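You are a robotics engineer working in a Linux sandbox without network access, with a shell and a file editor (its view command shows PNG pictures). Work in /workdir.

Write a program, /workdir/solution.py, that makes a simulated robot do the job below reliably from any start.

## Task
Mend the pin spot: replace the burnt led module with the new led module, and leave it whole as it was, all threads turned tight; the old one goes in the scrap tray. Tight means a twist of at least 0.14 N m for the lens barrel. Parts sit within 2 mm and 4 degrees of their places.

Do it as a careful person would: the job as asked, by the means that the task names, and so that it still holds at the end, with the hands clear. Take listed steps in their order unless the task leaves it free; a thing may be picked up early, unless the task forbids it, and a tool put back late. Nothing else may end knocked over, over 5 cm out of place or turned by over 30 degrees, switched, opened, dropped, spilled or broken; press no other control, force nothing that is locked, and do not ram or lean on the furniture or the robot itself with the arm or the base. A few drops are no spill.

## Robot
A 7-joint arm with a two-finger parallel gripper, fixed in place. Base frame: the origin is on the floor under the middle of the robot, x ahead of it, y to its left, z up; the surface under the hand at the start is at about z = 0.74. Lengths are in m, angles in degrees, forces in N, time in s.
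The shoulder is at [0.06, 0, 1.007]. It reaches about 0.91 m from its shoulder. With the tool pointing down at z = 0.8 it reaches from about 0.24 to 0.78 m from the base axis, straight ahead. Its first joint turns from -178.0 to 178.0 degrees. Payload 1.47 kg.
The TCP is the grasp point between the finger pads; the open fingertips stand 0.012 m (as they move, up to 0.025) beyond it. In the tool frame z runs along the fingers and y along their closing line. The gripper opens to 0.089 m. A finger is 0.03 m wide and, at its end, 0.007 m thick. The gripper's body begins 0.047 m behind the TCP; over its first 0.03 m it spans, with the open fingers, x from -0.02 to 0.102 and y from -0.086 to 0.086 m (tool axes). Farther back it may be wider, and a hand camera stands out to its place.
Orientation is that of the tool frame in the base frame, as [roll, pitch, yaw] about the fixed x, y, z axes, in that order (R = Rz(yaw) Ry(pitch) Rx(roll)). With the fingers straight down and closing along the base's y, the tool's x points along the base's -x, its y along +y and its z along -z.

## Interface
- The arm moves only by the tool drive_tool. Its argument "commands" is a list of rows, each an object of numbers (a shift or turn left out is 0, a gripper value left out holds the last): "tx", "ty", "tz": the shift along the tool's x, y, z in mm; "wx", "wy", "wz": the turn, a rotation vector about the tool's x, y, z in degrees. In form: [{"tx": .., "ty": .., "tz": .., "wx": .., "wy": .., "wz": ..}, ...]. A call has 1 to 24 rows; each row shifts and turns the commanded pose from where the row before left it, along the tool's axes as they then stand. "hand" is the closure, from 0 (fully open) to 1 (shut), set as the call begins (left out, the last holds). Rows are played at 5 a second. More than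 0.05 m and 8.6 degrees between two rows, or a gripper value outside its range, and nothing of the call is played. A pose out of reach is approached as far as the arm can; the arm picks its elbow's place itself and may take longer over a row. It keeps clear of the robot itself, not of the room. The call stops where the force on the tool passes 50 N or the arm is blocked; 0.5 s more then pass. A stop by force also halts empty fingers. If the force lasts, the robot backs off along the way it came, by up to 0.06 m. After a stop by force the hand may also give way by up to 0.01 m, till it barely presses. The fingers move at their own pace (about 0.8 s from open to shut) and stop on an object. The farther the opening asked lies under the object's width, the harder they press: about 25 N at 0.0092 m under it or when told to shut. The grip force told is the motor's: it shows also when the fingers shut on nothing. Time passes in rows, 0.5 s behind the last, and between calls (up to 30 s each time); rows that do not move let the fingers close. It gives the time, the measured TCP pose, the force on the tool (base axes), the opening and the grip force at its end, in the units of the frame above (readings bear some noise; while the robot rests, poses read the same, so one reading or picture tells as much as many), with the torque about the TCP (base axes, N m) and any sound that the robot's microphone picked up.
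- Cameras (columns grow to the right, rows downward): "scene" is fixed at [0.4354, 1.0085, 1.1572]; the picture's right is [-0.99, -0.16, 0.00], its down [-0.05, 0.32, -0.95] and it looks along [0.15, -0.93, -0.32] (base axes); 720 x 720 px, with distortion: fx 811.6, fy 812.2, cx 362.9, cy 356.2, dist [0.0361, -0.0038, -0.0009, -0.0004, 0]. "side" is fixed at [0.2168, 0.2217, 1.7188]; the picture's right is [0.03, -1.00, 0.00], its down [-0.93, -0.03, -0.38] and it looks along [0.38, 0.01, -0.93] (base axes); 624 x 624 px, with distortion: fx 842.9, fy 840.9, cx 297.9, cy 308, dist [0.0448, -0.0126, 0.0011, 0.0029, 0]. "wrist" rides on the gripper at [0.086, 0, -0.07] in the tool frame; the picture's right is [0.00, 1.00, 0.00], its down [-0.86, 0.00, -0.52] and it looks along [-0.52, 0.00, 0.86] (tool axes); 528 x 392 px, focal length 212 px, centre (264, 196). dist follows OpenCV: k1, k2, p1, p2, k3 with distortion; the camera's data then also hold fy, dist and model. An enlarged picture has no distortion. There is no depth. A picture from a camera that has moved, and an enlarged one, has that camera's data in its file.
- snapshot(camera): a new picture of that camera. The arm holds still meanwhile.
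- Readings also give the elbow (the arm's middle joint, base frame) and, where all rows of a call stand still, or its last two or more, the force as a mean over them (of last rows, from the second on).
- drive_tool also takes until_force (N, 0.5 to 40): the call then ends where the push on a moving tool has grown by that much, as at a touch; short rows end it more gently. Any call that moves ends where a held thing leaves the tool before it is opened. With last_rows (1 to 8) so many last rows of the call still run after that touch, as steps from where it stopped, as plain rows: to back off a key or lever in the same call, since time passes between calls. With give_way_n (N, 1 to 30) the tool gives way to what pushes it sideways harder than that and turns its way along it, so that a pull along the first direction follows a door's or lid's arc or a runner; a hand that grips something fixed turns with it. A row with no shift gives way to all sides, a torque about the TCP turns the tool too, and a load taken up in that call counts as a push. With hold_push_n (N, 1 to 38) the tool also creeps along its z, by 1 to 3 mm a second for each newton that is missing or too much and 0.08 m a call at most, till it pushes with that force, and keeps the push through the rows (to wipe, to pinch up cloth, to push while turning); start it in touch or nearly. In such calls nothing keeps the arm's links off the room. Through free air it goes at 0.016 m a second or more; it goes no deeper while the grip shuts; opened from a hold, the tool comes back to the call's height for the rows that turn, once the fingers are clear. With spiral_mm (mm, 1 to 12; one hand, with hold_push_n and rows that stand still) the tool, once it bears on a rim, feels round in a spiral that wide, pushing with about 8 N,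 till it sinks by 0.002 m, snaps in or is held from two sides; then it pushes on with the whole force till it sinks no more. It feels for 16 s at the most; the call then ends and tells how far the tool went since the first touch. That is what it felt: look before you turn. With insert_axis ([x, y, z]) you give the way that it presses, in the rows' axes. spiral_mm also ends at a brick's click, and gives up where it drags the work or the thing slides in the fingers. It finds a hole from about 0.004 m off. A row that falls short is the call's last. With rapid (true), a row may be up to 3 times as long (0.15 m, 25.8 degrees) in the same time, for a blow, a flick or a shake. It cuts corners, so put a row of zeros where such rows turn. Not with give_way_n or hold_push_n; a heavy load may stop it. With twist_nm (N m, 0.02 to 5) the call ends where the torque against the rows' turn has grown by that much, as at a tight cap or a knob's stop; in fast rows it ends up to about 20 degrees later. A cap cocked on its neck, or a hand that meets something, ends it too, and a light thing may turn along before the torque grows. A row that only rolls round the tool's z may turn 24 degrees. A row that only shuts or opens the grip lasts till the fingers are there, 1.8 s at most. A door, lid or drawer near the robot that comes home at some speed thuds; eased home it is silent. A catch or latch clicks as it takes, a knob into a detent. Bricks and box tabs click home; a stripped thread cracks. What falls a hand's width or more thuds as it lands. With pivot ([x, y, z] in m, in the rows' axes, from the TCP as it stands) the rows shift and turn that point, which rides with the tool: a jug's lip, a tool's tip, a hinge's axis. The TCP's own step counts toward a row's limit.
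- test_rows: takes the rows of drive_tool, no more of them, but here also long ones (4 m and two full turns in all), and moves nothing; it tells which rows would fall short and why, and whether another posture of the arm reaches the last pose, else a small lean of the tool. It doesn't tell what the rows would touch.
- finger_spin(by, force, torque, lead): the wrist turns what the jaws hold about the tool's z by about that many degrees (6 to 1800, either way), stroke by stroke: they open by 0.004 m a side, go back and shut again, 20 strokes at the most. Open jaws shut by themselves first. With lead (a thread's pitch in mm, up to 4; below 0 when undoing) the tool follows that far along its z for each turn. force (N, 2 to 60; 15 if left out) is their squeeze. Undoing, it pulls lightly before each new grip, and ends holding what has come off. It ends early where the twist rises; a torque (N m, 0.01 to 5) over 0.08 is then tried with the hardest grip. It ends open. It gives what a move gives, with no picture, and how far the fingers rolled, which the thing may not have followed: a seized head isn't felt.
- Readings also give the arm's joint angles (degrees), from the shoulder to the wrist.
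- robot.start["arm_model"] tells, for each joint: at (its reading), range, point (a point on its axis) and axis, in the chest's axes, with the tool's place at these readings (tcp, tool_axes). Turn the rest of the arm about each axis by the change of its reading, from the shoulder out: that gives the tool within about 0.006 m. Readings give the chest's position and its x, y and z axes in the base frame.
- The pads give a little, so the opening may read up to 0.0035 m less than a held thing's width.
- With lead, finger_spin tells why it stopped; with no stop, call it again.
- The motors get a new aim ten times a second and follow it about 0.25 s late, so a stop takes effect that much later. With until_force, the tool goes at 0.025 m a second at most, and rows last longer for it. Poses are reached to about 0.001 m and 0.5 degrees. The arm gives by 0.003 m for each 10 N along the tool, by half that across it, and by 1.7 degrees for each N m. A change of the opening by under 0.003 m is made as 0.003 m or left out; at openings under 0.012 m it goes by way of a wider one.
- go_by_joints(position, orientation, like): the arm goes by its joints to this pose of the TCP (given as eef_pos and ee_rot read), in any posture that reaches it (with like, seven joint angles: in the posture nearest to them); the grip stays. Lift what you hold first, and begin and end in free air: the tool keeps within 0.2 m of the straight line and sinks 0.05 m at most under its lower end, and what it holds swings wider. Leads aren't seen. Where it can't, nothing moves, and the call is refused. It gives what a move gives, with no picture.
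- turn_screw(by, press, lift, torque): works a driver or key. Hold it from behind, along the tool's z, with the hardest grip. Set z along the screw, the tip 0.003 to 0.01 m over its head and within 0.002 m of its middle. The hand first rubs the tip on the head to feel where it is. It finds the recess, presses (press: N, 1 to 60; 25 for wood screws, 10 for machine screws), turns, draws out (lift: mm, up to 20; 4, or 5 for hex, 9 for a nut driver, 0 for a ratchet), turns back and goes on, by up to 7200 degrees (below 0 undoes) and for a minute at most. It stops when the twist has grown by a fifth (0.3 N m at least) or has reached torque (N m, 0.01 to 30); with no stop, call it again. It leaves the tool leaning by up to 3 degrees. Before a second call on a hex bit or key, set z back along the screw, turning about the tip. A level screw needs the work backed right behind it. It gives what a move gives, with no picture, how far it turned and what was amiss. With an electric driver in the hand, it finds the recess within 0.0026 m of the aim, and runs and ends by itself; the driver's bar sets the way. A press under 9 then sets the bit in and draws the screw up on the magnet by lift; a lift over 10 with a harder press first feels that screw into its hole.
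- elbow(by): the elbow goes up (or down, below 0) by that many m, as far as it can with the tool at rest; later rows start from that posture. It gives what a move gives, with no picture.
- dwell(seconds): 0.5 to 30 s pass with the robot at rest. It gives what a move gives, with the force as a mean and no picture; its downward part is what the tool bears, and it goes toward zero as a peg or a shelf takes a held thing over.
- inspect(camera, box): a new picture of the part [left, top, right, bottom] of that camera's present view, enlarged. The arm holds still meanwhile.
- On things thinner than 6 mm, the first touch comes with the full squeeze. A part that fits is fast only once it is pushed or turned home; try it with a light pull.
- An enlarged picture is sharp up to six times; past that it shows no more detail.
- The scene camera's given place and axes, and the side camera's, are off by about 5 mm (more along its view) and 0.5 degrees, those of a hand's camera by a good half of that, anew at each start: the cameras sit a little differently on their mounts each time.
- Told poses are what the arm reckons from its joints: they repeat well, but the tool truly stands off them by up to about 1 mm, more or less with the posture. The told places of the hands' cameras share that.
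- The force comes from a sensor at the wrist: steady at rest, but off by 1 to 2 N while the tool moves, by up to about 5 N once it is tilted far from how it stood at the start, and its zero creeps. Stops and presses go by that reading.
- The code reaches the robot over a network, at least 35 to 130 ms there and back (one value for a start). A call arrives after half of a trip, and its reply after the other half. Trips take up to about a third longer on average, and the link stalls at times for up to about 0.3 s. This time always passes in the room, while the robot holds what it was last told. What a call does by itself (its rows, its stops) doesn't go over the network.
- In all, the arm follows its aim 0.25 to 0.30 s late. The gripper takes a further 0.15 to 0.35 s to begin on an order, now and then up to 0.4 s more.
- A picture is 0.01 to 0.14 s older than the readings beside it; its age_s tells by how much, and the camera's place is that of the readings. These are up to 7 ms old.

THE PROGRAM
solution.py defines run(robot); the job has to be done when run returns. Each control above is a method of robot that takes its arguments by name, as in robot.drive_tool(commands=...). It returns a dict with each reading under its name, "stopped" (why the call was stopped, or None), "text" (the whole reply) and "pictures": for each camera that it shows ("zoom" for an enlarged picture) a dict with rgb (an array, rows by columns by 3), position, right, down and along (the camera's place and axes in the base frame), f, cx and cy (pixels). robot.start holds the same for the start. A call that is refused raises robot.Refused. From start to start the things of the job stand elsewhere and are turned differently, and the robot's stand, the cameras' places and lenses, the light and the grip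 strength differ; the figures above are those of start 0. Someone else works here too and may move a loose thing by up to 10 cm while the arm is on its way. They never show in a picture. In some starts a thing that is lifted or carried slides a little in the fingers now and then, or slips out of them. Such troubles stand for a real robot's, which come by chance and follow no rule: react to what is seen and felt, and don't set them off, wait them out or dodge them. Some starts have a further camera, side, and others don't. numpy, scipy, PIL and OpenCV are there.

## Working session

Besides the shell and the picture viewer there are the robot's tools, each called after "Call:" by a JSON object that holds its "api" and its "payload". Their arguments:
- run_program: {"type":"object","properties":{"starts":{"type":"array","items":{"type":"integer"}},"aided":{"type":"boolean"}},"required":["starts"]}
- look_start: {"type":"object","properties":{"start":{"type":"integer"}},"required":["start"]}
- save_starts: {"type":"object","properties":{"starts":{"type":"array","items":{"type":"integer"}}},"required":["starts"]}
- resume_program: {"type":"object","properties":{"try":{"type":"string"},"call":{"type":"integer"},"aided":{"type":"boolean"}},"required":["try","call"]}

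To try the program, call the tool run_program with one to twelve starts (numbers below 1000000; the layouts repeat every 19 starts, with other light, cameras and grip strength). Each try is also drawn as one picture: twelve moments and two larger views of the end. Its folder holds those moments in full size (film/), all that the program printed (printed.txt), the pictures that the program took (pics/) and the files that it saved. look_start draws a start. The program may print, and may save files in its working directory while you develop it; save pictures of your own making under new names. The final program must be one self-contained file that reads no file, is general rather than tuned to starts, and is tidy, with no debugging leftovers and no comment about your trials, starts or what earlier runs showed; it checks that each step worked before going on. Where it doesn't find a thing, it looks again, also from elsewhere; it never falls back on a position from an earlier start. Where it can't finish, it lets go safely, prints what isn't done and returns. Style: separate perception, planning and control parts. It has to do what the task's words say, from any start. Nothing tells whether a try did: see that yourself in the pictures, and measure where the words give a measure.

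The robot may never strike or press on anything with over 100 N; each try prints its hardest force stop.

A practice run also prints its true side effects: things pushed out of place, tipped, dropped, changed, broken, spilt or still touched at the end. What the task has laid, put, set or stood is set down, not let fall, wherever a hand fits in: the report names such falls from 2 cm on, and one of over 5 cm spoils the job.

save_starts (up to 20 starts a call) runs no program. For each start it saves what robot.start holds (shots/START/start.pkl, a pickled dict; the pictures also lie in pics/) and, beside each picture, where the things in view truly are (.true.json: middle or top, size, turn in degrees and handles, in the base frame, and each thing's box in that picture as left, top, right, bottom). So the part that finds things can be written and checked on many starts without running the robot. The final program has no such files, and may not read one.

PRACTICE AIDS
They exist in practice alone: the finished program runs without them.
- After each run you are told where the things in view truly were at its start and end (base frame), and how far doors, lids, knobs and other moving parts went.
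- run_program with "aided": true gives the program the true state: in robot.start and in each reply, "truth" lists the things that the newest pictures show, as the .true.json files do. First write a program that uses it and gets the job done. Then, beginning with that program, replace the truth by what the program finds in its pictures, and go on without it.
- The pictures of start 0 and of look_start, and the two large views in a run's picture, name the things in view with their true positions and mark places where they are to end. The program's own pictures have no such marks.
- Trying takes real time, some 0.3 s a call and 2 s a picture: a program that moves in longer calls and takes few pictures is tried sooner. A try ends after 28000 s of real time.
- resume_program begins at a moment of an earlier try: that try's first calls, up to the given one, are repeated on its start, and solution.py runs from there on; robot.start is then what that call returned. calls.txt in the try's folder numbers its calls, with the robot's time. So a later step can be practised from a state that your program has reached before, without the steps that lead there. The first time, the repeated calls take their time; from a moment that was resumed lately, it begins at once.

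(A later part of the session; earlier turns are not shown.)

```bash
cd /workdir; sed -n 420,900p dev/sol.py
```

```text
    """Maps of the table top: rows run along x, columns along y."""

    ORIGIN, CELL, SHAPE = np.array([0.1, -0.6]), 0.0025, (400, 560)

    @classmethod
    def points(cls, height):
        xs, ys = (start + cls.CELL * np.arange(n) for start, n in zip(cls.ORIGIN, cls.SHAPE))
        return lattice(xs, ys, height).reshape(*cls.SHAPE, 3)

    @classmethod
    def cells(cls, points):
        cells = np.int32(np.round((points[..., :2] - cls.ORIGIN) / cls.CELL))
        return np.clip(cells, 0, np.array(cls.SHAPE) - 1)

    @classmethod
    def read(cls, grid, points):
        cells = cls.cells(points)
        return grid[cells[..., 0], cells[..., 1]]

    @classmethod
    def cover(cls, points):
        """The cells under the points' convex hull."""
        mask = np.zeros(cls.SHAPE, np.uint8)
        cv2.fillConvexPoly(mask, cv2.convexHull(cls.cells(points)[:, ::-1].copy()), 1)
        return mask > 0

    @classmethod
    def depth(cls, mask):
        """How far inside the mask each cell lies."""
        return cv2.distanceTransform(mask.astype(np.uint8), cv2.DIST_L2, 5) * cls.CELL

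    @classmethod
    def opened(cls, mask, radius):
        """The mask without whatever is too narrow for a disc of that radius."""
        return cls.depth(cls.depth(mask) <= radius) <= radius + cls.CELL


def find_rectangle(inside, outside, size, table):
    """The pose of a rectangle of inside cells bordered by outside cells, or None."""
    maps = [mask[::2, ::2].astype(np.float32) for mask in (inside, outside)]
    steps = 2 * Grid.CELL * np.arange(-24, 25)
    offsets = lattice(steps, steps, 0).reshape(len(steps), len(steps), 3)
    best, pose = 1.3, None
    for heading in np.arange(0, 180, 3):
        beyond = (np.abs(offsets @ turn(z=heading))[..., :2] - np.array(size) / 2).max(axis=2)
        kernels = beyond < 0, (beyond > 0) & (beyond < 0.015)
        score = sum(cv2.filter2D(cells, -1, np.float32(kernel / kernel.sum()))
                    for cells, kernel in zip(maps, kernels))
        if score.max() > best:
            cell = np.array(np.unravel_index(score.argmax(), score.shape))
            best = score.max()
            pose = Pose(np.r_[Grid.ORIGIN + 2 * Grid.CELL * cell, table], turn(z=heading))
    return pose


class Scene:
    """What is known of the table and the things on it."""

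    def __init__(self, table):
        self.table = table
        self.table_colour = None
        self.lamp = None
        self.tray = None
        self.parts = {}         # the poses of the parts whose places are known
        self.clutter = np.zeros(Grid.SHAPE, bool)       # neither bare table nor a known thing
        self.unseen = np.ones(Grid.SHAPE, bool)

    def seat(self, part):
        return Pose(self.lamp.point).raised(part.seat)

    def stack(self):
        """The parts that stand in the lamp, from the bottom up."""
        inside = [part for part, pose in self.parts.items()
                  if apart(pose.point, self.lamp.point) < 0.015 and pose.tilt < 20]
        return sorted(inside, key=lambda part: part.middle(self.seat(part))[2])

    def move_lamp(self, point):
        step = (point - self.lamp.point) * [1, 1, 0]
        for part in self.stack():
            self.parts[part] = self.parts[part].shifted(step)
        self.lamp = self.lamp.shifted(step)

    def solids(self, without=None):
        """The corner points of each known convex thing."""
        yield self.lamp.carry(np.vstack([rectangle(PLATE_SIZE, h) for h in (0, PLATE_HEIGHT)]))
        yield self.lamp.carry(np.vstack([circle(0.041, h, 24) for h in (0, TIGHT_SEAT)]))
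        yield self.lamp.carry(circle(0.022, NEW.seat + NEW.entry, 24))
        yield self.tray.carry(np.vstack([rectangle(TRAY_SIZE, h) for h in (0, TRAY_HEIGHT)]))
        for part, pose in self.parts.items():
            if part is not without:
                yield pose.carry(part.shape.hull)

    def update(self, views):
        """Takes in overview pictures. Tells whether they show the lamp and the tray."""
        ground, rim = Grid.points(self.table), Grid.points(self.table + 0.7 * TRAY_HEIGHT)
        if self.table_colour is None:
            near = lattice(np.arange(0.35, 0.7, 0.01), np.arange(-0.3, 0.5, 0.01), self.table)
            self.table_colour = np.median(sample(views[0].rgb, views[0].project(near))[0], axis=0)
        bare = np.any([view.read(view.table_mask(self.table_colour), ground) for view in views], 0)
        red = np.any([view.read(view.tray_mask(), rim) for view in views], axis=0) & ~bare
        lamp = find_rectangle(~bare & ~red, bare | red, PLATE_SIZE, self.table)
        tray = find_rectangle(red, ~red, TRAY_SIZE, self.table)
        if lamp is None or tray is None:
            return False
        self.tray = tray
        if self.lamp is None:
            self.lamp = lamp
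            self.parts = {part: self.seat(part) for part in (BURNT, CUP, LENS)}
            self.parts[BARREL] = Pose(lamp.point).raised(TIGHT_SEAT)
        elif apart(lamp.point, self.lamp.point) > 0.012:
            self.move_lamp(lamp.point)
        self.lamp = Pose(self.lamp.point, lamp.axes)
        self.parts = {part: pose for part, pose in self.parts.items()
                      if bare[Grid.cover(pose.carry(part.shape.hull))].mean() < 0.6}
        beyond = [~view.contains(view.project(ground)) for view in views]
        explained = np.all([view.read(self.silhouettes(view), ground) | cells
                            for view, cells in zip(views, beyond)], axis=0)
        self.unseen = np.all(beyond, axis=0)
        self.clutter = Grid.opened(~bare & ~explained, 0.004)
        return True

    def silhouettes(self, view):
        mask = np.zeros(view.rgb.shape[:2], np.uint8)
        for corners in self.solids():
            cv2.fillConvexPoly(mask, cv2.convexHull(np.int32(view.project(corners) + 0.5)), 1)
        return cv2.dilate(mask, np.ones((7, 7), np.uint8))

    def small_clutter(self):
        return self.clutter & ~Grid.opened(self.clutter, 0.04)

    def note(self, part, pose):
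        """Records where a part is; the clutter round it was the part itself."""
        self.parts[part] = pose
        near = np.linalg.norm((Grid.points(0) - part.middle(pose))[..., :2], axis=2) < 0.06
        self.clutter &= ~(near & self.small_clutter())

    def strays(self):
        """Where unknown things of a part's size lie, the free-standing ones first."""
        count, labels = cv2.connectedComponents(self.small_clutter().astype(np.uint8))
        attached = Grid.depth(~Grid.opened(self.clutter, 0.04) & ~self.unseen) < 0.01
        points = Grid.points(self.table)
        blobs = [labels == label for label in range(1, count)]
        blobs = [blob for blob in blobs if 2e-4 < blob.sum() * Grid.CELL ** 2 < 80e-4]
        blobs.sort(key=lambda blob: (attached[blob].any(), -blob.sum()))
        return [points[blob].mean(axis=0) for blob in blobs]


# ======================================================================================
# Planning
# ======================================================================================

SHOULDER = np.array([0.06, 0.0, 1.007])
FULL_OPENING = 0.089
SPINS = np.arange(-160, 161, 10)    # the tool's yaw from the arm's heading, within the wrist's range
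HOME_YAW = 135
FRONT_EDGE = 0.3                    # what is not table nearer than this is the floor before it
STEEP = 62                          # the pitch of a grasp from which a part gets a quarter turn
PITCH_RANGE = (-33, 63)             # above 0 the camera goes up, below 0 toward the table


def heading(point):
    return np.degrees(np.arctan2(point[1] - SHOULDER[1], point[0] - SHOULDER[0]))


def tool_axes(yaw, pitch=0.0):
    return turn(z=yaw) @ turn(x=180) @ turn(y=pitch)


def yaw_of(tool):
    """The tool's yaw, counted so that turning between two of them suits the wrist."""
    yaw = np.degrees(np.arctan2(tool.axes[0, 1], -tool.axes[1, 1]))
    return heading(tool.point) + wrap(yaw - heading(tool.point))


def is_steep(tool):
    return tool.tilt < 135


def wrist_of(tool):
    """Where the arm's wrist stands for this pose of the tool."""
    outward = turn(z=heading(tool.point))[:, 0]
    return tool.point - 0.247 * tool.axis - 0.076 * unit(outward - (outward @ tool.axis) * tool.axis)


def reachable(tool):
    """Whether the arm gets there; for a steep tool, with the forearm well over the table."""
    spin = abs(yaw_of(tool) - heading(tool.point))
    if is_steep(tool):
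        return 0.42 < apart(tool.point, SHOULDER) < 0.59 and spin < 22
    return 0.23 < np.linalg.norm(wrist_of(tool) - SHOULDER) < 0.64 and spin < 163


def fingertip(opening):
    """How far the fingertips stand beyond the TCP."""
    return np.interp(opening, [0.02, 0.036, 0.044, 0.054, 0.07, 0.089],
                     [0.025, 0.0243, 0.0234, 0.022, 0.0185, 0.012])


def hand_points(opening):
    """Points on the fingers, the gripper's body, the camera and the wrist, in the tool frame."""
    points = []
    for back, thickness in ((0, 0.007), (0.016, 0.015), (0.03, 0.028), (0.05, 0.04)):
        across = opening / 2 + np.linspace(0, thickness, 4)
        points.append(lattice(np.linspace(-0.015, 0.015, 5), np.r_[across, -across],
                              fingertip(opening) - back))
    points.append(lattice(np.linspace(-0.02, 0.02, 5), np.linspace(-0.086, 0.086, 19), -0.047))
    points.append(lattice(np.linspace(0.02, 0.105, 9), np.linspace(-0.05, 0.05, 11), [-0.047, -0.09]))
    points += [circle(0.047, height, 24) for height in (-0.077, -0.11, -0.15, -0.2, -0.25)]
    return np.vstack(points)


def blend(start, goal, share):
    """The tool pose that share of the way from start to goal."""
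    yaws = np.array([yaw_of(start), yaw_of(goal)])
    leans = np.array([turn_vector(tool_axes(yaw).T @ pose.axes) for yaw, pose in zip(yaws, (start, goal))])
    weights = np.array([1 - share, share])
    return Pose(weights @ [start.point, goal.point], tool_axes(weights @ yaws) @ turn(*weights @ leans))


def pad_place(part, pose, axes, later):
    """The TCP at which the pads hold most of the part's wall, or None if they hold too little.

    The fingertips keep off what the part rests on, and off the table that it will rest on
    once it is turned by later about the closing line.
    """
    middle = Pose(part.middle(pose), axes)
    wall = middle.local(pose.carry(lattice(0, 0, np.linspace(*part.wall, 20))))
    hull = middle.local(pose.carry(part.shape.hull))
    tips = lattice(np.arange(-0.03, 0.03, 0.001), 0, np.arange(-0.02, 0.022, 0.001))
    for up in (axes[2], (axes @ turn(y=later))[2]):
        tips = tips[tips @ up - 0.015 * abs(up[0]) > (hull @ up).min() + 0.0025]
    offsets = wall - tips[:, None]
    held = ((np.abs(offsets[..., 0]) < 0.014) & (offsets[..., 2] < 0) & (offsets[..., 2] > -0.03)).mean(1)
    if not len(tips) or held.max() < 0.2:
        return None
    best = np.argmax(held - 10 * np.linalg.norm(tips - [0, 0, 0.012], axis=1))
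    return middle.carry(tips[best] - fingertip(2 * part.radius) * UP)


def resting_pitches(axis):
    """(tilt, tool pitch) for each way in which a part held with this axis can be set down.

    The axis is in the tool frame. Upright comes first and upside down last.
    """
    angle = np.degrees(np.arctan2(axis[0], -axis[2]))
    options = [(abs(tilt), wrap(angle - tilt)) for tilt in (0, -90, 90, 180)]
    return [option for option in options if PITCH_RANGE[0] <= option[1] <= PITCH_RANGE[1]]


class Planner:
    """Grasps, free spots and paths over a height map of the scene."""

    def __init__(self, scene, without=None):
        self.scene = scene
        # Unknown things are as tall as the barrel at least; wide ones lean back like a tent.
        heights = scene.clutter * np.clip(2.75 * Grid.depth(scene.clutter), 0.06, 0.28)
        hollow = Grid.cover(scene.tray.carry(rectangle(np.array(TRAY_SIZE) - 0.012, 0)))
        for corners in scene.solids(without):
            top = corners[:, 2].max() - scene.table
            solid = Grid.cover(corners) * top
            if np.isclose(top, TRAY_HEIGHT):
                solid[hollow] = TRAY_FLOOR
            heights = np.maximum(heights, solid)
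        self.room = Grid.depth((heights == 0) & ~scene.unseen)
        heights[Grid.points(0)[..., 0] < FRONT_EDGE] = 0
        self.close, self.wide = (cv2.dilate(np.float32(heights), np.ones((size, size), np.uint8))
                                 for size in (3, 9))

    def clearance(self, points, heights):
        return (points[:, 2] - self.scene.table - Grid.read(heights, points)).min()

    def cost(self, tool, opening, yaw):
        """Low for a tool pose that is roomy and near the wished yaw; infinite if it won't do."""
        housing = wrist_of(tool) + np.vstack([circle(0.02, -0.05, 8), circle(0.055, -0.025, 16)])
        points = np.vstack([tool.carry(hand_points(opening)), housing])
        if not reachable(tool) or self.clearance(points, self.close) < 0.001:
            return np.inf
        cramped = self.clearance(points, self.wide) < 0.001
        return abs(yaw_of(tool) - yaw) + 150 * cramped + 300 * (not reachable(tool.raised(0.07)))

    def route(self, start, goal, body, margin):
        """Poses from start to goal, or to over it, that keep the body margin over everything."""
        length = max(apart(start.point, goal.point), 0.003 * abs(yaw_of(goal) - yaw_of(start)),
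                     0.003 * abs(goal.tilt - start.tilt))
        shares = np.linspace(0, 1, 3 * int(length / 0.03 + 1) + 1)
        poses = [blend(start, goal, share) for share in shares]
        lifts = np.array([max(0, margin - self.clearance(pose.carry(body), self.wide)) for pose in poses])
        slack = np.maximum(np.abs(shares[:, None] - shares) - shares[3], 0) * length
        eased = (lifts - slack).max(axis=1)
        return [pose.raised(lift) for pose, lift in zip(poses[::3], eased[::3])] + [goal.raised(lifts[-1])]

    def viewpoint(self, point, yaw):
        """A tool pose at the point, or as near it as the arm reaches, with room for the hand."""
        while not reachable(Pose(point + 0.03 * UP, tool_axes(heading(point)))):
            inward = -turn(z=heading(point))[:, 0]
            point = point + 0.01 * inward * np.sign(apart(point, SHOULDER) - 0.45)
        tools = [Pose(point, tool_axes(heading(point) + spin)) for spin in SPINS]
        hand = hand_points(FULL_OPENING)
        return min(tools, key=lambda tool: abs(yaw_of(tool) - yaw)
                   + 5000 * max(0, 0.015 - self.clearance(tool.carry(hand), self.wide)))

    def grasp(self, part, pose, yaw):
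        """The tool pose and opening for taking the part; a tipped one so that it can be righted."""
        options = []
        for axes, pitch in self.grasp_axes(pose):
            axis = pose.axis @ axes
            for tilt, later in resting_pitches(axis):
                point = (pose.carry(part.grip * UP) if -axis[2] > 0.999
                         else pad_place(part, pose, axes, later - pitch))
                if point is None:
                    continue
                for gap in (0.016, 0.007):
                    tool, opening = Pose(point, axes), 2 * part.radius + gap
                    cost = self.cost(tool, opening, yaw) + 100 * (gap < 0.01)
                    options.append((cost + 20 * tilt + 15 * abs(pitch), tool, opening))
        cost, tool, opening = min(options, key=lambda option: option[0], default=(np.inf, None, None))
        if np.isinf(cost):
            raise Setback(f"there is no room to grasp the {part.name}")
        return tool, opening

    @staticmethod
    def grasp_axes(pose):
        """Tool axes whose closing line is square to the part's axis, with their pitches."""
        if abs(pose.tilt - 90) > 60:
            lean = Rotation.align_vectors([pose.axis * np.sign(pose.axis[2])], [UP])[0].as_matrix()
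            pitches = (0, -20, 20) if pose.tilt < 90 else (0, -20, 20, STEEP)
            return [(lean @ tool_axes(heading(pose.point) + spin, pitch), pitch)
                    for spin in SPINS for pitch in pitches]
        along = np.degrees(np.arctan2(pose.axis[1], pose.axis[0]))
        return [(tool_axes(yaw, pitch), pitch) for yaw in (along, along + 180)
                for pitch in (0, -20, 20, 40, STEEP)]

    def placing(self, part, held, point, tilt, pitch, yaw):
        """(cost, tool pose) for setting the held part down on the point.

        A part that has to lie on its side gets its top toward the robot, ready to be righted.
        """
        options = [(np.inf, None)]
        for spin in SPINS:
            axes = tool_axes(heading(point) + spin, pitch)
            pose = part.resting(point, axes @ held.axes)
            if tilt != 90 or pose.axis @ turn(z=heading(point))[:, 0] < -0.9:
                tool = pose @ held.inverse()
                options.append((self.cost(tool, 2 * part.radius + 0.012, yaw), tool))
        return min(options, key=lambda option: option[0])

    def free_spot(self, part, held, near, yaw):
        """A bare spot near that point where the held part can be set down, and the tool pose."""
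        spots = Grid.points(self.scene.table)[::6, ::6].reshape(-1, 3)
        distance = np.linalg.norm((spots - SHOULDER)[:, :2], axis=1)
        spots = spots[(Grid.read(self.room, spots) > 0.075) & (distance > 0.33) & (distance < 0.64)]
        spots = sorted(spots, key=lambda spot: apart(spot, near))[::3]
        for tilt, pitch in resting_pitches(held.axis):
            for spot in spots:
                if tilt == 0 or self.suits_righting(spot):
                    cost, tool = self.placing(part, held, spot, tilt, pitch, yaw)
                    if cost < 300:
                        return spot, tool
        raise Setback(f"there is no room to set the {part.name} down")

    def suits_righting(self, spot):
        """Whether a part at the spot, or a little off it, can be taken with a steep grasp."""
        return all(self.cost(Pose(point, tool_axes(heading(spot), STEEP)), FULL_OPENING, heading(spot)) < 100
                   for point in spot + circle(0.02, 0.024, 4))

    def stroke(self, point):
        """The yaws between which the hand can turn freely at the barrel, lower one first."""
        hand = hand_points(2 * BARREL.radius + 0.012)
        for low, high in ((40, 160), (-160, -40), (70, 160), (-160, -70), (110, 160), (-160, -110)):
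            tools = [Pose(point, tool_axes(heading(point) + spin)) for spin in range(low, high + 1, 10)]
            if min(self.clearance(tool.carry(hand), self.close) for tool in tools) > 0.008:
                return heading(point) + low, heading(point) + high
        raise Setback("there is no room to turn the lens barrel")


# ======================================================================================
# Control
# ======================================================================================

class Slipped(Setback):
    """The held part left the fingers."""


class Arm:
    """Drives the tool through poses, works the fingers and takes pictures."""

    def __init__(self, robot):
        self.robot = robot
        self.mount = NOMINAL_MOUNT
        self.wide_view = None
        self.read(robot.start)
        self.aim = self.pose

    def read(self, reply):
        axes = Rotation.from_euler("xyz", reply["ee_rot"], degrees=True).as_matrix()
        self.pose = Pose(reply["eef_pos"], axes)
        self.force, self.torque = np.array(reply["ft_force"]), np.array(reply["ft_torque"])
        self.opening, self.squeeze = reply["gripper_width"], reply["gripper_force"]
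        self.joints = reply["joint angles"]

    @property
    def twisted(self):
        """Whether the arm has strayed so far from its unfolded posture that it loses reach."""
        return abs(self.joints[2]) > 50 or abs(self.joints[4]) > 90

    def unfold(self, point, spin):
        """Goes to the point in a posture that leaves the wrist room to turn both ways."""
        joints = [heading(point), -10, 0, 100, 0, 90, -spin]
        self.read(self.robot.go_by_joints(position=list(point), like=joints,
                                          orientation=[180, 0, heading(point) + spin]))
        self.aim = self.pose

    def play(self, rows, **options):
        """Plays rows and tells whether they were cut short."""
        reply = self.robot.drive_tool(commands=rows, **options)
        self.read(reply)
        if reply["stopped"] or "out of reach" in reply["text"]:
            self.aim = self.pose
            if "left the tool" in (reply["stopped"] or ""):
                raise Slipped("the part slipped out of the fingers")
            return True
        return False

    def drive(self, poses, step=0.04, sweep=8.0, pause=0, rest=0, **options):
        """Goes through the poses after pause still rows; tells whether it was cut short."""
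        rows, last = [{"tz": 0.0}] * pause, self.aim
        for pose in poses:
            shift, twist = pose.point - last.point, turn_vector(last.axes.T @ pose.axes)
            count = int(np.ceil(max(np.linalg.norm(shift) / step, np.linalg.norm(twist) / sweep) - 1e-3))
            for index in range(count):
                row = np.r_[1000 * shift @ last.axes @ turn(*twist * index / count), twist] / count
                rows.append(dict(zip(("tx", "ty", "tz", "wx", "wy", "wz"), row.tolist())))
            last = pose
        rows += [{"tz": 0.0}] * (rest if rows else 1)
        for first in range(0, len(rows), 24):
            if self.play(rows[first:first + 24], **options):
                return True
        self.aim = last
        return False

    def glide(self, poses, **options):
        """Moves through free air and comes to rest."""
        if self.drive(poses, rest=1, **options):
            raise Setback("the arm was stopped on its way")
        self.aim = blend(self.aim, self.pose, 0.3)

    def feel(self, height, force=4.0, step=0.002):
        """Moves straight up or down by height, unless it meets something; tells whether it did."""
        return self.drive([self.aim.raised(height)], step=step, until_force=force)

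    def nudge(self):
        """Presses down lightly and gives way sideways, so that a part slides off a chamfer."""
        self.play([{"tz": 0.0}] * 6, hold_push_n=5, give_way_n=1)
        self.aim = self.pose

    def spiral(self):
        """Feels round for the hole while the held part bears on its rim."""
        self.play([{"tz": 0.0}] * 3, hold_push_n=6, spiral_mm=3)
        self.aim = self.pose

    @staticmethod
    def closure(opening):
        return float(np.clip(1 - opening / FULL_OPENING, 0, 1))

    def set_fingers(self, opening):
        self.play([{"tz": 0.0}], hand=self.closure(opening))

    def grip(self, part):
        self.set_fingers(2 * part.radius - 0.02)
        if not self.holds(part):
            raise Setback(f"the fingers did not close on the {part.name}")

    def holds(self, part):
        return self.squeeze > 5 and -0.0045 < self.opening - 2 * part.radius < 0.003

    def overview(self):
        self.wide_view = View(self.robot.snapshot(camera="wrist")["pictures"]["wrist"], self.pose, self.mount)
        return self.wide_view

    def close_up(self, point, size):
        """An enlarged picture, size high, of the point."""
```

```bash
cd /workdir; sed -n 900,1450p dev/sol.py
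```

```text
        """An enlarged picture, size high, of the point."""
        wide = self.wide_view or self.overview()
        x, y, depth = (self.pose @ self.mount).local(point)
        half = wide.size / 2 * min(1.0, wide.focal * size / depth / wide.size[1])
        middle = np.clip(wide.centre + wide.focal * np.array([x, y]) / depth, half, wide.size - half)
        box = [int(edge) for edge in np.r_[middle - half, middle + half]]
        return View(self.robot.inspect(camera="wrist", box=box)["pictures"]["zoom"], self.pose, self.mount)


# ======================================================================================
# The job
# ======================================================================================

class StackChanged(Exception):
    """The lamp no longer holds the part that was put in last."""


class Job:
    ATTEMPTS = 9
    OVERVIEWS = [((0.45, 0.0, 1.11), 160), ((0.57, 0.24, 1.09), 150)]
    MORE_OVERVIEWS = [((0.4, 0.42, 1.08), 140), ((0.36, 0.1, 1.1), 20), ((0.42, -0.25, 1.08), 150),
                      ((0.64, 0.0, 1.08), 160)]

    def __init__(self, robot):
        self.arm = Arm(robot)
        self.scene = Scene(table=0.74)
        self.load = None        # the part in the fingers
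        self.held = None        # its pose in the tool frame
        self.last_seen = {}     # where each part was when it was last seen or held

    # ---- moving and looking

    def travel(self, goal, opening=None, margin=0.015):
        """Goes to the goal, or as low over it as is clear."""
        arm = self.arm
        if is_steep(goal) != is_steep(arm.aim):
            steep = goal if is_steep(goal) else arm.aim
            self.follow_route(Pose(steep.point + 0.05 * UP, tool_axes(yaw_of(steep))), opening, margin)
        if arm.twisted and not (self.load or is_steep(goal)):
            point, spin = self.OVERVIEWS[0]
            self.follow_route(Pose(point, tool_axes(0.5 * yaw_of(arm.aim))), None, 0.03)
            arm.unfold(point, spin)
        self.follow_route(goal, opening, margin)

    def follow_route(self, goal, opening, margin):
        arm = self.arm
        body = hand_points(arm.opening)
        options = {}
        if self.load:
            body = np.vstack([body, self.held.carry(self.load.shape.hull)])
        elif opening is not None:
            body = np.vstack([body, hand_points(opening)])
            options["hand"] = arm.closure(opening)
        route = Planner(self.scene).route(arm.aim, goal, body, margin) if self.scene.lamp else [goal]
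        arm.glide(route, step=0.03 if self.load else 0.045, **options)

    def survey(self, thorough=False):
        """Looks over the table; from more places if asked to, or if the lamp or tray is hidden."""
        views = []
        for places in (self.OVERVIEWS, self.MORE_OVERVIEWS):
            for point, spin in places:
                self.travel(Pose(point, tool_axes(heading(point) + spin)), FULL_OPENING, margin=0.03)
                views.append(self.arm.overview())
            if not (thorough and places is self.OVERVIEWS) and self.scene.update(views):
                return
        raise Failure("the pin spot and the scrap tray are not both in sight")

    def look_at(self, point, height, size, yaw):
        """A close-up of the point, with the TCP that high over it."""
        self.travel(Planner(self.scene).viewpoint(point + height * UP, yaw), FULL_OPENING)
        return self.arm.close_up(point, size)

    def touch_table(self):
        """Measures the table's height with the fingertips."""
        scene, opening = self.scene, 0.02
        spot, _ = Planner(scene).free_spot(NEW, Pose(NEW.grip * UP, turn(x=180)), scene.lamp.point, HOME_YAW)
        self.travel(Planner(scene).viewpoint(spot + 0.05 * UP, HOME_YAW), opening)
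        if not self.arm.feel(-0.06, force=3, step=0.0015):
            raise Failure("the table is not where it should be")
        rise = self.arm.pose.point[2] - fingertip(opening) - 0.0003 - scene.table
        self.arm.glide([self.arm.aim.raised(0.03)])
        scene.table += rise
        scene.lamp = scene.lamp.raised(rise)
        scene.parts = {part: pose.raised(rise) for part, pose in scene.parts.items()}

    def calibrate(self):
        """Finds the camera's true place on the hand by looking at the barrel from several sides."""
        scene = self.scene
        for _ in range(3):
            barrel = scene.parts[BARREL]
            top = barrel.carry(BARREL.height * UP)
            base = heading(top)
            views = [self.look_at(top, height, size, base + spin) for height, size, spin in
                     ((0.11, 0.12, 110), (0.045, 0.1, 160), (0.045, 0.1, 110), (0.045, 0.1, 40),
                      (0.045, 0.1, -20))]
            result = calibrate_mount(views, barrel)
            if result:
                self.arm.mount = result[0]
                scene.move_lamp(result[1].point)
                return
            self.survey()
        raise Failure("the lens barrel is not seen clearly")

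    def check(self, part, guess, reach):
        """The part's pose if a close look finds it near the guess and the same way up, or None."""
        middle = part.middle(guess)
        size = max(0.07, 1.3 * np.hypot(2 * part.radius, part.height)) + 2 * reach
        view = self.look_at(middle, 0.045 + part.height / 2, size, HOME_YAW)
        flipped = guess @ Pose(part.height * UP, turn(y=180))
        guesses = [guess.raised(height) for height in (0, -0.004, 0.004)] + [flipped]
        pose = find_part([view], part, guesses, reach)
        return pose if pose and pose.axis @ guess.axis > 0.97 else None

    def examine(self, part, point):
        """The part's pose if it lies near the point, any way up, or None."""
        views = [self.look_at(point + 0.02 * UP, 0.1, 0.15, heading(point) + spin) for spin in (150, 30)]
        guesses = [part.resting(point, axes) for axes in all_attitudes()]
        return find_part(views, part, guesses, 0.04, keep=10)

    def locate(self, part):
        """Finds the part: where it should be, or else wherever it may have got to."""
        scene = self.scene
        known = scene.parts.get(part)
        pose = self.check(part, known, 0.012) if known and known.tilt < 20 else None
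        if pose is None:
            scene.parts.pop(part, None)
            pose = self.search(part, known)
        scene.note(part, pose)
        self.last_seen[part] = part.middle(pose)
        return pose

    def search(self, part, known):
        scene = self.scene
        if known:
            scene.parts[part] = known
            pose = self.examine(part, part.middle(known) * [1, 1, 0]
                                + UP * known.carry(part.shape.hull)[:, 2].min())
            del scene.parts[part]
            if pose:
                return pose
            self.survey()
        for thorough in (False, True):
            if thorough:
                self.survey(thorough)
            for point in self.hiding_places(part, thorough):
                pose = None if part in self.last_seen else self.check(part, Pose(point), 0.015)
                pose = pose or self.examine(part, point)
                if pose and all(np.linalg.norm(other.middle(place) - part.middle(pose)) > 0.008
                                for other, place in scene.parts.items()):
                    return pose
        raise Failure(f"the {part.name} is nowhere to be seen")

    def hiding_places(self, part, thorough):
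        scene = self.scene
        places = [point for point in scene.strays() if 0.2 < apart(point, SHOULDER) < 0.82][:6 if thorough else 2]
        if part in self.last_seen:
            below = self.last_seen[part] * [1, 1, 0] + scene.table * UP
            if apart(below, scene.lamp.point) < 0.07:
                places.insert(0, scene.seat(part).point)
            places.append(below)
        if thorough:
            places += [scene.tray.point, *scene.lamp.carry(circle(0.065, 0, 6))]
        return places

    def look_at_load(self):
        """Measures how the part sits in the fingers."""
        part, arm = self.load, self.arm
        guess = arm.pose @ self.held
        view = arm.close_up(part.middle(guess), max(0.085, 1.45 * np.hypot(2 * part.radius, part.height)))
        guesses = [arm.pose @ Pose(slide * UP, turn(y=angle)) @ self.held
                   for angle in (0, -4, 4, -9, 9, -16, 16) for slide in (0, 0.006)]
        fit = fit_shape([view], part.shape, guesses, 0.008)
        if not arm.holds(part):
            raise Slipped(f"the {part.name} slipped out of the fingers")
        if fit.quality < 0.4:
            return False
        self.held = arm.pose.inverse() @ fit.pose
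        return True

    # ---- handling one part

    def pick(self, part, pose):
        arm = self.arm
        tool, opening = Planner(self.scene, without=part).grasp(part, pose, HOME_YAW)
        self.travel(tool, opening, margin=0.006)
        arm.drive([tool], step=0.005, until_force=5)
        if arm.pose.point[2] - tool.point[2] > 0.0025:
            raise Setback(f"the fingers met something on their way to the {part.name}")
        arm.grip(part)
        self.load, self.held = part, arm.pose.inverse() @ pose
        del self.scene.parts[part]
        if arm.feel(0.012, force=6, step=0.003) and (arm.feel(0.008, force=6) or arm.force[2] < -6):
            self.release()
            raise Setback(f"the {part.name} is stuck")

    def release(self):
        """Opens the fingers, notes where the part stays and draws the hand up."""
        part, arm = self.load, self.arm
        pose = arm.pose @ self.held
        arm.set_fingers(2 * part.radius + 0.011)
        self.load = None
        self.scene.parts[part] = pose
        self.last_seen[part] = part.middle(pose)
        top = pose.carry(part.shape.hull)[:, 2].max()
        tips = arm.pose.carry(hand_points(arm.opening))[:, 2].min()
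        arm.glide([arm.aim.raised(max(0, top - tips) + 0.01)], step=0.015)

    def approach(self, tool, point, size):
        """Stops short of the tool pose, where the camera sees the point past the load."""
        back = -0.055 * unit(tool.axes[:, 0] * [1, 1, 0])
        over = max(0.0, point[2] + 0.015 - (tool @ self.held).carry(self.load.shape.hull)[:, 2].min())
        goal = tool.shifted(back).raised(over)
        self.travel(goal if reachable(goal) else tool.raised(over + 0.06), margin=0.012)
        return self.arm.close_up(point, size)

    def set_down(self, point, tool, ground_mask):
        """Sets the load down on the point, once that is seen to be the ground expected there."""
        part, arm = self.load, self.arm
        if tool.tilt > 170:
            view = self.approach(tool, point, 0.09)
            ground = point + np.vstack([circle(radius, 0, 16) for radius in (0.008, 0.016, 0.024)])
            if view.read(ground_mask(view), ground).mean() < 0.75:
                raise Setback(f"the place for the {part.name} is not as it was")
        self.travel(tool, margin=0.01)
        wished = tool @ self.held
        if self.look_at_load():
            level = Rotation.align_vectors([wished.axis], [(tool @ self.held).axis])[0].as_matrix()
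            levelled = part.resting(point, level @ tool.axes @ self.held.axes) @ self.held.inverse()
            if np.isfinite(Planner(self.scene).cost(levelled, 2 * part.radius + 0.011, 0)):
                tool = levelled
                self.travel(tool, margin=0.008)
        arm.feel(tool.point[2] - arm.aim.point[2] - 0.008, force=3)
        if arm.pose.point[2] - tool.point[2] > 0.01:
            raise Setback(f"the {part.name} met something on its way down")
        self.release()

    def park(self):
        """Sets the load down on a bare spot, as nearly upright as the grasp allows."""
        scene = self.scene
        point, tool = Planner(scene).free_spot(self.load, self.held, self.arm.pose.point, yaw_of(self.arm.aim))
        self.set_down(point, tool, lambda view: view.table_mask(scene.table_colour))

    def scrap(self):
        """Sets the load down in the tray."""
        planner = Planner(self.scene)
        point = self.scene.tray.point + TRAY_FLOOR * UP
        options = [planner.placing(self.load, self.held, point, tilt, pitch, HOME_YAW)
                   for tilt, pitch in resting_pitches(self.held.axis) if tilt != 90]
        cost, tool = min(options, key=lambda option: option[0], default=(np.inf, None))
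        if np.isinf(cost):
            self.park()
        else:
            self.set_down(point, tool, View.tray_mask)

    def seating_pose(self):
        """The tool pose that puts the load on its seat, or None if it is held too crooked."""
        part = self.load
        tilt, pitch = (resting_pitches(self.held.axis) or [(90, 0)])[0]
        if tilt != 0 or abs(pitch) > 7:
            return None
        return Planner(self.scene).placing(part, self.held, self.scene.seat(part).point, 0, pitch, HOME_YAW)[1]

    def sight_lamp(self, tool):
        """Measures the lamp's place on the way to it; tells whether it looks as it should."""
        scene, part = self.scene, self.load
        shape = BODY_SHAPE
        for below in scene.stack():
            shape = shape.with_on_top(below.shape, below.seat)
        view = self.approach(tool, scene.seat(part).point + part.entry * UP, 0.095)
        fit = fit_shape([view], shape, [Pose(scene.lamp.point)], 0.015, freedoms=2)
        if fit.quality > 0.4:
            scene.move_lamp(fit.pose.point)
        return fit.quality > 0.4

    def insert(self):
        """Puts the load on its seat in the lamp; one that is held askew is set down instead."""
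        part, arm = self.load, self.arm
        tool = self.seating_pose()
        if tool is None:
            return self.park()
        if not self.sight_lamp(tool):
            self.survey()
            tool = self.seating_pose()
            if tool is None or not self.sight_lamp(tool):
                self.park()
                raise StackChanged
        self.travel(self.seating_pose().raised(part.entry), margin=0.008)
        tool = self.seating_pose() if self.look_at_load() else None
        if tool is None:
            return self.park()
        arm.glide([tool.raised(max(part.entry + 0.004, arm.aim.point[2] - tool.point[2]))])
        arm.glide([tool.raised(part.entry + 0.002)], step=0.004)

        def gap():
            return arm.pose.point[2] - tool.point[2]

        for _ in range(3):
            arm.feel(-gap() - 0.003, step=0.003 if gap() > 0.01 else 0.0015)
            before = gap()
            if before > 0.0012:
                arm.nudge()
            if gap() < 0.0015:
                return self.release()
            if gap() > max(0.0025, before - 0.001):
                arm.spiral()
        if gap() < 0.0025:
            return self.release()
        arm.feel(part.entry + 0.01 - gap(), force=8)
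        raise Setback(f"the {part.name} did not go into its seat")

    def recover(self, trouble):
        """Frees the hand after a setback and looks over the table again."""
        arm = self.arm
        print(f"Trying again: {trouble}.")
        if self.load and not arm.holds(self.load):
            self.last_seen[self.load] = self.load.middle(arm.pose @ self.held)
            self.load = None
            arm.drive([], pause=8)
        if not self.load:
            arm.set_fingers(min(FULL_OPENING, arm.opening + 0.03))
        arm.feel(0.03, force=8, step=0.005)
        self.survey()

    def persist(self, step, aim):
        """Repeats the step until it tells that it is done, recovering from setbacks."""
        trouble = None
        for _ in range(self.ATTEMPTS):
            try:
                if trouble:
                    self.recover(trouble)
                    trouble = None
                if step():
                    return
            except Setback as setback:
                trouble = setback
        raise Failure(f"could not {aim}" + (f" ({trouble})" if trouble else ""))

    def bring(self, part, deliver, arrived):
        """Takes the part and delivers it, until a look shows that it has arrived."""

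        def step():
            if not self.load:
                pose = self.locate(part)
                if arrived(part, pose):
                    return True
                self.pick(part, pose)
            deliver()
            return False

        self.survey()
        self.persist(step, f"move the {part.name}")

    def is_parked(self, part, pose):
        return pose.tilt < 5 and pose.point[2] < self.scene.table + 0.003

    def is_scrapped(self, part, pose):
        middle = part.middle(pose)
        view = self.arm.close_up(middle, 0.12)
        floor = middle * [1, 1, 0] + circle(part.radius + 0.006, self.scene.table + TRAY_FLOOR, 32)
        return middle[2] < self.scene.table + TRAY_HEIGHT and view.read(view.tray_mask(), floor).mean() > 0.5

    def is_seated(self, part, pose):
        seat = self.scene.seat(part).point
        return pose.tilt < 3 and apart(pose.point, seat) < 0.002 and pose.point[2] - seat[2] < 0.0017

    # ---- the thread

    def take_barrel(self, pose, yaw):
        """Lowers the open fingers round the barrel."""
        tool = Pose(pose.carry(BARREL.grip * UP), tool_axes(yaw))
        self.travel(tool, 2 * BARREL.radius + 0.014, margin=0.006)
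        if self.arm.drive([tool], step=0.005, until_force=5):
            raise Setback("the fingers met something on their way to the lens barrel")
        return tool

    def turn_barrel(self, tool, yaw, **options):
        """Grips the barrel and turns it to that yaw along its thread; tells whether it stopped."""
        self.arm.grip(BARREL)
        rise = THREAD_LEAD * (yaw - yaw_of(tool)) / 360
        return self.arm.drive([Pose(tool.point + rise * UP, tool_axes(yaw))], **options)

    def turn_back(self, tool, yaw):
        """Opens the fingers and turns them to that yaw, at the height they have reached."""
        tool = Pose(np.r_[tool.point[:2], self.arm.aim.point[2]], tool_axes(yaw))
        self.arm.drive([self.arm.aim, tool], sweep=20, pause=5, hand=self.arm.closure(2 * BARREL.radius + 0.012))
        return tool

    def leave_barrel(self):
        self.arm.set_fingers(2 * BARREL.radius + 0.014)
        self.arm.glide([self.arm.aim.raised(0.05)], step=0.02)

    def unscrew(self):
        """Turns the barrel until a light pull lifts it, and leaves it standing on its thread."""
        arm = self.arm
        pose = self.locate(BARREL)
        low, high = Planner(self.scene, without=BARREL).stroke(pose.carry(BARREL.grip * UP))
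        tool = self.take_barrel(pose, low)
        for stroke in range(int(6 * 360 / (high - low))):
            self.turn_barrel(tool, high, sweep=20)
            if arm.aim.point[2] - BARREL.grip > self.scene.seat(BARREL).point[2] - 0.001:
                rest, start = arm.aim, arm.pose.point[2]
                arm.drive([rest.raised(0.003)], step=0.0015, rest=1)
                free = arm.force[2] > -4 and arm.pose.point[2] - start > 0.0018
                arm.drive([rest])
                if free:
                    self.leave_barrel()
                    self.scene.parts[BARREL] = self.scene.seat(BARREL)
                    return True
            tool = self.turn_back(tool, low)
        raise Setback("the lens barrel does not come off its thread")

    def screw_tight(self):
        """Screws the barrel down, tightens it and looks whether it is home."""
        arm = self.arm
        pose = self.locate(BARREL)
        low, high = Planner(self.scene, without=BARREL).stroke(pose.carry(BARREL.grip * UP))
        tool = self.take_barrel(pose, high)
        for _ in range(int(5 * 360 / (high - low))):
            snug = self.turn_barrel(tool, low, sweep=15, twist_nm=0.12)
            tool = self.turn_back(tool, high)
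            if snug and self.tighten(tool):
                break
            tool = self.turn_back(tool, high) if snug else tool
        else:
            raise Setback("the lens barrel does not get tight")
        self.leave_barrel()
        self.scene.parts[BARREL] = Pose(self.scene.lamp.point).raised(TIGHT_SEAT)
        pose = self.locate(BARREL)
        if pose.point[2] - self.scene.table > TIGHT_SEAT + 0.0015 or pose.tilt > 3:
            raise Failure("the lens barrel is tight before it is home")
        return True

    def tighten(self, tool):
        """Turns on in small steps; tells whether the twist reached a safe margin over tight."""
        arm = self.arm
        arm.grip(BARREL)
        idle = arm.torque[2]
        for step in range(1, 16):
            arm.drive([Pose(tool.point, tool_axes(yaw_of(tool) - 3 * step))], rest=1)
            if arm.torque[2] - idle > 0.25:
                return True
        return False

    # ---- the whole

    def get_ready(self):
        self.arm.unfold(*self.OVERVIEWS[0])
        self.survey()
        self.touch_table()
        self.calibrate()
        self.persist(lambda: self.locate(NEW), "find the new led module")

    def take_apart(self):
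        self.persist(self.unscrew, "unscrew the lens barrel")
        for part in (BARREL, LENS, CUP):
            self.bring(part, self.park, self.is_parked)

    def put_together(self):
        order, done = (NEW, CUP, LENS, BARREL), 0
        for _ in range(3 * len(order)):
            try:
                self.bring(order[done], self.insert, self.is_seated)
                done += 1
            except StackChanged:
                done = max(0, done - 1)
            if done == len(order):
                return
        raise Failure("the parts do not stay in the lamp")

    def scrap_burnt_module(self):
        self.bring(BURNT, self.scrap, self.is_scrapped)

    def withdraw(self):
        """Sets down whatever is still held and takes the hand clear."""
        arm = self.arm
        try:
            if self.load and arm.holds(self.load):
                try:
                    self.park()
                except Setback:
                    arm.feel(self.scene.table - arm.aim.point[2], force=3)
            self.load = None
            arm.set_fingers(min(FULL_OPENING, arm.opening + 0.015))
            arm.feel(0.04, force=8, step=0.005)
            point, spin = self.OVERVIEWS[0]
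            self.travel(Pose(point, tool_axes(heading(point) + spin)), FULL_OPENING, margin=0.03)
        except (Setback, arm.robot.Refused) as trouble:
            print(f"The hand could not be taken clear: {trouble}.")

    def steps(self):
        return [("find the things", self.get_ready),
                ("take the pin spot apart", self.take_apart),
                ("put the burnt led module in the scrap tray", self.scrap_burnt_module),
                ("fit the new led module, the cup, the lens and the barrel", self.put_together),
                ("screw the lens barrel tight",
                 lambda: self.persist(self.screw_tight, "tighten the lens barrel"))]


def run(robot):
    job = Job(robot)
    steps = job.steps()
    try:
        while steps:
            steps[0][1]()
            steps.pop(0)
        print("The pin spot is mended and the burnt led module is in the scrap tray.")
    except (Failure, Setback, robot.Refused) as trouble:
        print(f"Stopped: {trouble}. Not done: {'; '.join(name for name, _ in steps)}.")
    job.withdraw()
```

```bash
cd /workdir; cat dev/wrap.py; cat dev/L.py; cat dev/ed.py; ls runs | tail -20; grep -n "sight_lamp" runs/014_start6/trace.txt | head -30
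```

```text
# ---------------- development wrapper (logging only) ----------------
import pickle as _pk, sys as _sys, time as _time, traceback as _tb, builtins as _bi
_OUT=open('trace.txt','w',buffering=1); _VIEWS=[]; _FITS=[]; _T={}
np.set_printoptions(suppress=True,precision=4,linewidth=220)
def _log(*a): _bi.print(*a,file=_OUT)
def print(*a): _bi.print(*a); _log('PRINT',*a)
def _who():
    f=_sys._getframe(2); o=[]
    while f:
        if f.f_code.co_qualname.startswith('Job.') and f.f_code.co_name not in('persist','step','<lambda>','bring'): o.append(f.f_code.co_name)
        f=f.f_back
    return '<'.join(o[:3])
class _Proxy:
    def __init__(s,r): s._r=r; s.start=r.start; s.Refused=r.Refused; s.n=0
    def __getattr__(s,name):
        def call(**k):
            s.n+=1; r=getattr(s._r,name)(**k)
            if 'eef_pos' in r:
                known=('time','eef_pos','ee_rot','ft_force','ft_torque','gripper_width','gripper_force','joint angles','elbow','chest','joints allow','mean force','stopped in')
                extra=[l[:160] for l in r['text'].split('\n') if not l.startswith(known)]
                o={a:(round(b,2) if isinstance(b,float) else b) for a,b in k.items() if a not in('commands','like','position','orientation')}
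                _log(s.n,_who(),len(k.get('commands',[])),o or '',r['time'],r['eef_pos'],r['ee_rot'],'F',r['ft_force'],'Tz',r['ft_torque'][2],'w',r['gripper_width'],r['gripper_force'],(r['stopped'] or '')[:70],extra or '','J',r['joint angles'])
            for t in r.get('truth',[]) or []:
                if 'centre' in t:
                    o=_T.get(t['name'])
                    if o is None or o['centre']!=t['centre'] or o['tilt']!=t['tilt']: _log('      TRUE',t['name'],t['centre'],'foot',t['foot_top_z'][0],'yaw',t['yaw'],'tilt',t['tilt'])
                    _T[t['name']]=t
            return r
        return call
_vi=View.__init__
def _init(self,picture,tool,mount):
    _vi(self,picture,tool,mount); self.id=len(_VIEWS)
    p=dict(picture); p['rgb']=cv2.imencode('.png',np.asarray(p['rgb']))[1]
    _VIEWS.append(dict(pic=p,tool=(tool.point,tool.axes),mount=(mount.point,mount.axes),tag=_who(),truth=dict(_T)))
View.__init__=_init
_fs=fit_shape
def fit_shape(views,shape,guesses,reach,freedoms=5,keep=4):
    f=_fs(views,shape,guesses,reach,freedoms,keep)
    name={id(v):k for k,v in globals().items() if isinstance(v,Shape)}.get(id(shape),'STACK')
    _FITS.append(dict(views=[v.id for v in views],shape=name,raw=(shape.profiles,shape.rings,shape.walls),guesses=[(g.point,g.axes) for g in guesses],reach=reach,freedoms=freedoms,keep=keep,pose=(f.pose.point,f.pose.axes),q=f.quality,tag=_who()))
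    _log('   FIT',len(_FITS)-1,_who(),name,'q %.2f'%f.quality,f.pose.point,'tilt %.1f'%f.pose.tilt,'off',np.round((f.pose.point-guesses[0].point)*1000,1),'rel',np.round(views[-1].tool.local(f.pose.point)*1000,1))
    return f
_up=Scene.update; _MAPS=[]
def _update(self,views):
    ok=_up(self,views)
    if ok:
        _log('   MAP',len(_MAPS),'lamp',self.lamp.point,'tray',self.tray.point,'parts',[p.name.split()[0] for p in self.parts],'strays',np.round(self.strays(),3)[:5,:2].tolist() if self.strays() else [])
        _MAPS.append(dict(views=[v.id for v in views],clutter=np.packbits(self.clutter)))
    else: _log('   MAP failed')
    return ok
Scene.update=_update
_run=run
def run(robot):
    t=_time.process_time()
    try: globals().get('_main',_run)(_Proxy(robot))
    except Exception: _log(_tb.format_exc()); _bi.print(_tb.format_exc()[-700:])
    finally: _log('cpu',_time.process_time()-t); _pk.dump(dict(views=_VIEWS,fits=_FITS,maps=_MAPS),open('log.pkl','wb'))
import pickle, sys, cv2, numpy as np
sys.path.insert(0,'/workdir/dev')
import sol
from sol import *
np.set_printoptions(suppress=True,precision=4,linewidth=220)
class Log:
    def __init__(s,run):
        import glob
        d=glob.glob(f'/workdir/runs/{run}*')[0]
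        s.d=pickle.load(open(d+'/log.pkl','rb')); s.fits=s.d['fits']; s._v={}
    def view(s,i):
        if i not in s._v:
            v=s.d['views'][i]; p=dict(v['pic']); p['rgb']=cv2.imdecode(p['rgb'],1)
            V=View(p,Pose(*v['tool']),Pose(*v['mount'])); V.raw=p['rgb']; V.truth=v['truth']; V.tag=v['tag']; s._v[i]=V
        return s._v[i]
    def fviews(s,k): return [s.view(i) for i in s.fits[k]['views']]
    def fpose(s,k): return Pose(*s.fits[k]['pose'])
    def guesses(s,k): return [Pose(*g) for g in s.fits[k]['guesses']]
def draw(view,shape=None,pose=None,col=(255,0,0),im=None,z=2):
    if im is None: im=cv2.resize(view.raw,None,fx=z,fy=z,interpolation=cv2.INTER_CUBIC)
    if shape is not None:
        _,px,_=view.outline(shape,pose)
        for u,v in px: cv2.circle(im,(int((u+.5)*z),int((v+.5)*z)),1,col,-1)
    return im
def mont(ims,out,cols=3,cell=(528,392),labels=None):
    rows=(len(ims)+cols-1)//cols; M=np.zeros((rows*cell[1],cols*cell[0],3),np.uint8)
    for i,im in enumerate(ims):
        k=min(cell[0]/im.shape[1],cell[1]/im.shape[0]); t=cv2.resize(im,None,fx=k,fy=k,interpolation=cv2.INTER_AREA)[:cell[1],:cell[0]].copy()
        if labels: cv2.putText(t,str(labels[i]),(4,16),0,0.5,(255,255,0),1)
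        M[i//cols*cell[1]:i//cols*cell[1]+t.shape[0],i%cols*cell[0]:i%cols*cell[0]+t.shape[1]]=t
    cv2.imwrite(out,M[...,::-1])
def edit(*pairs,f='/workdir/dev/sol.py'):
    s=open(f).read()
    for a,b in zip(pairs[::2],pairs[1::2]):
        assert s.count(a)==1,(s.count(a),a)
        s=s.replace(a,b)
    open(f,'w').write(s)
009_start12
009_start6
009_start9
010_start13
010_start16
010_start18
010_start2
010_start24
010_start3
010_start4
010_start7
011_start6
012_start2
012_start6
013_start3
013_start6
014_start0
014_start1
014_start12
014_start6
180:   FIT 20 sight_lamp<insert<put_together BODY_SHAPE q 0.55 [0.6403 0.2502 0.7399] tilt 0.0 off [0.4 0.1 0. ] rel [ 54.7   0.4 101.9]
207:   FIT 24 sight_lamp<insert<put_together STACK q 0.62 [0.6406 0.2505 0.7399] tilt 0.0 off [0.3 0.3 0. ] rel [ 55.5  -1.  111.8]
234:   FIT 28 sight_lamp<insert<put_together STACK q 0.45 [0.6409 0.251  0.7399] tilt 0.0 off [0.3 0.5 0. ] rel [ 54.6  -0.4 134.6]
263:   FIT 32 sight_lamp<insert<put_together STACK q 0.70 [0.6414 0.2515 0.7399] tilt 0.0 off [0.5 0.5 0. ] rel [ 56.1   1.4 160.2]
```

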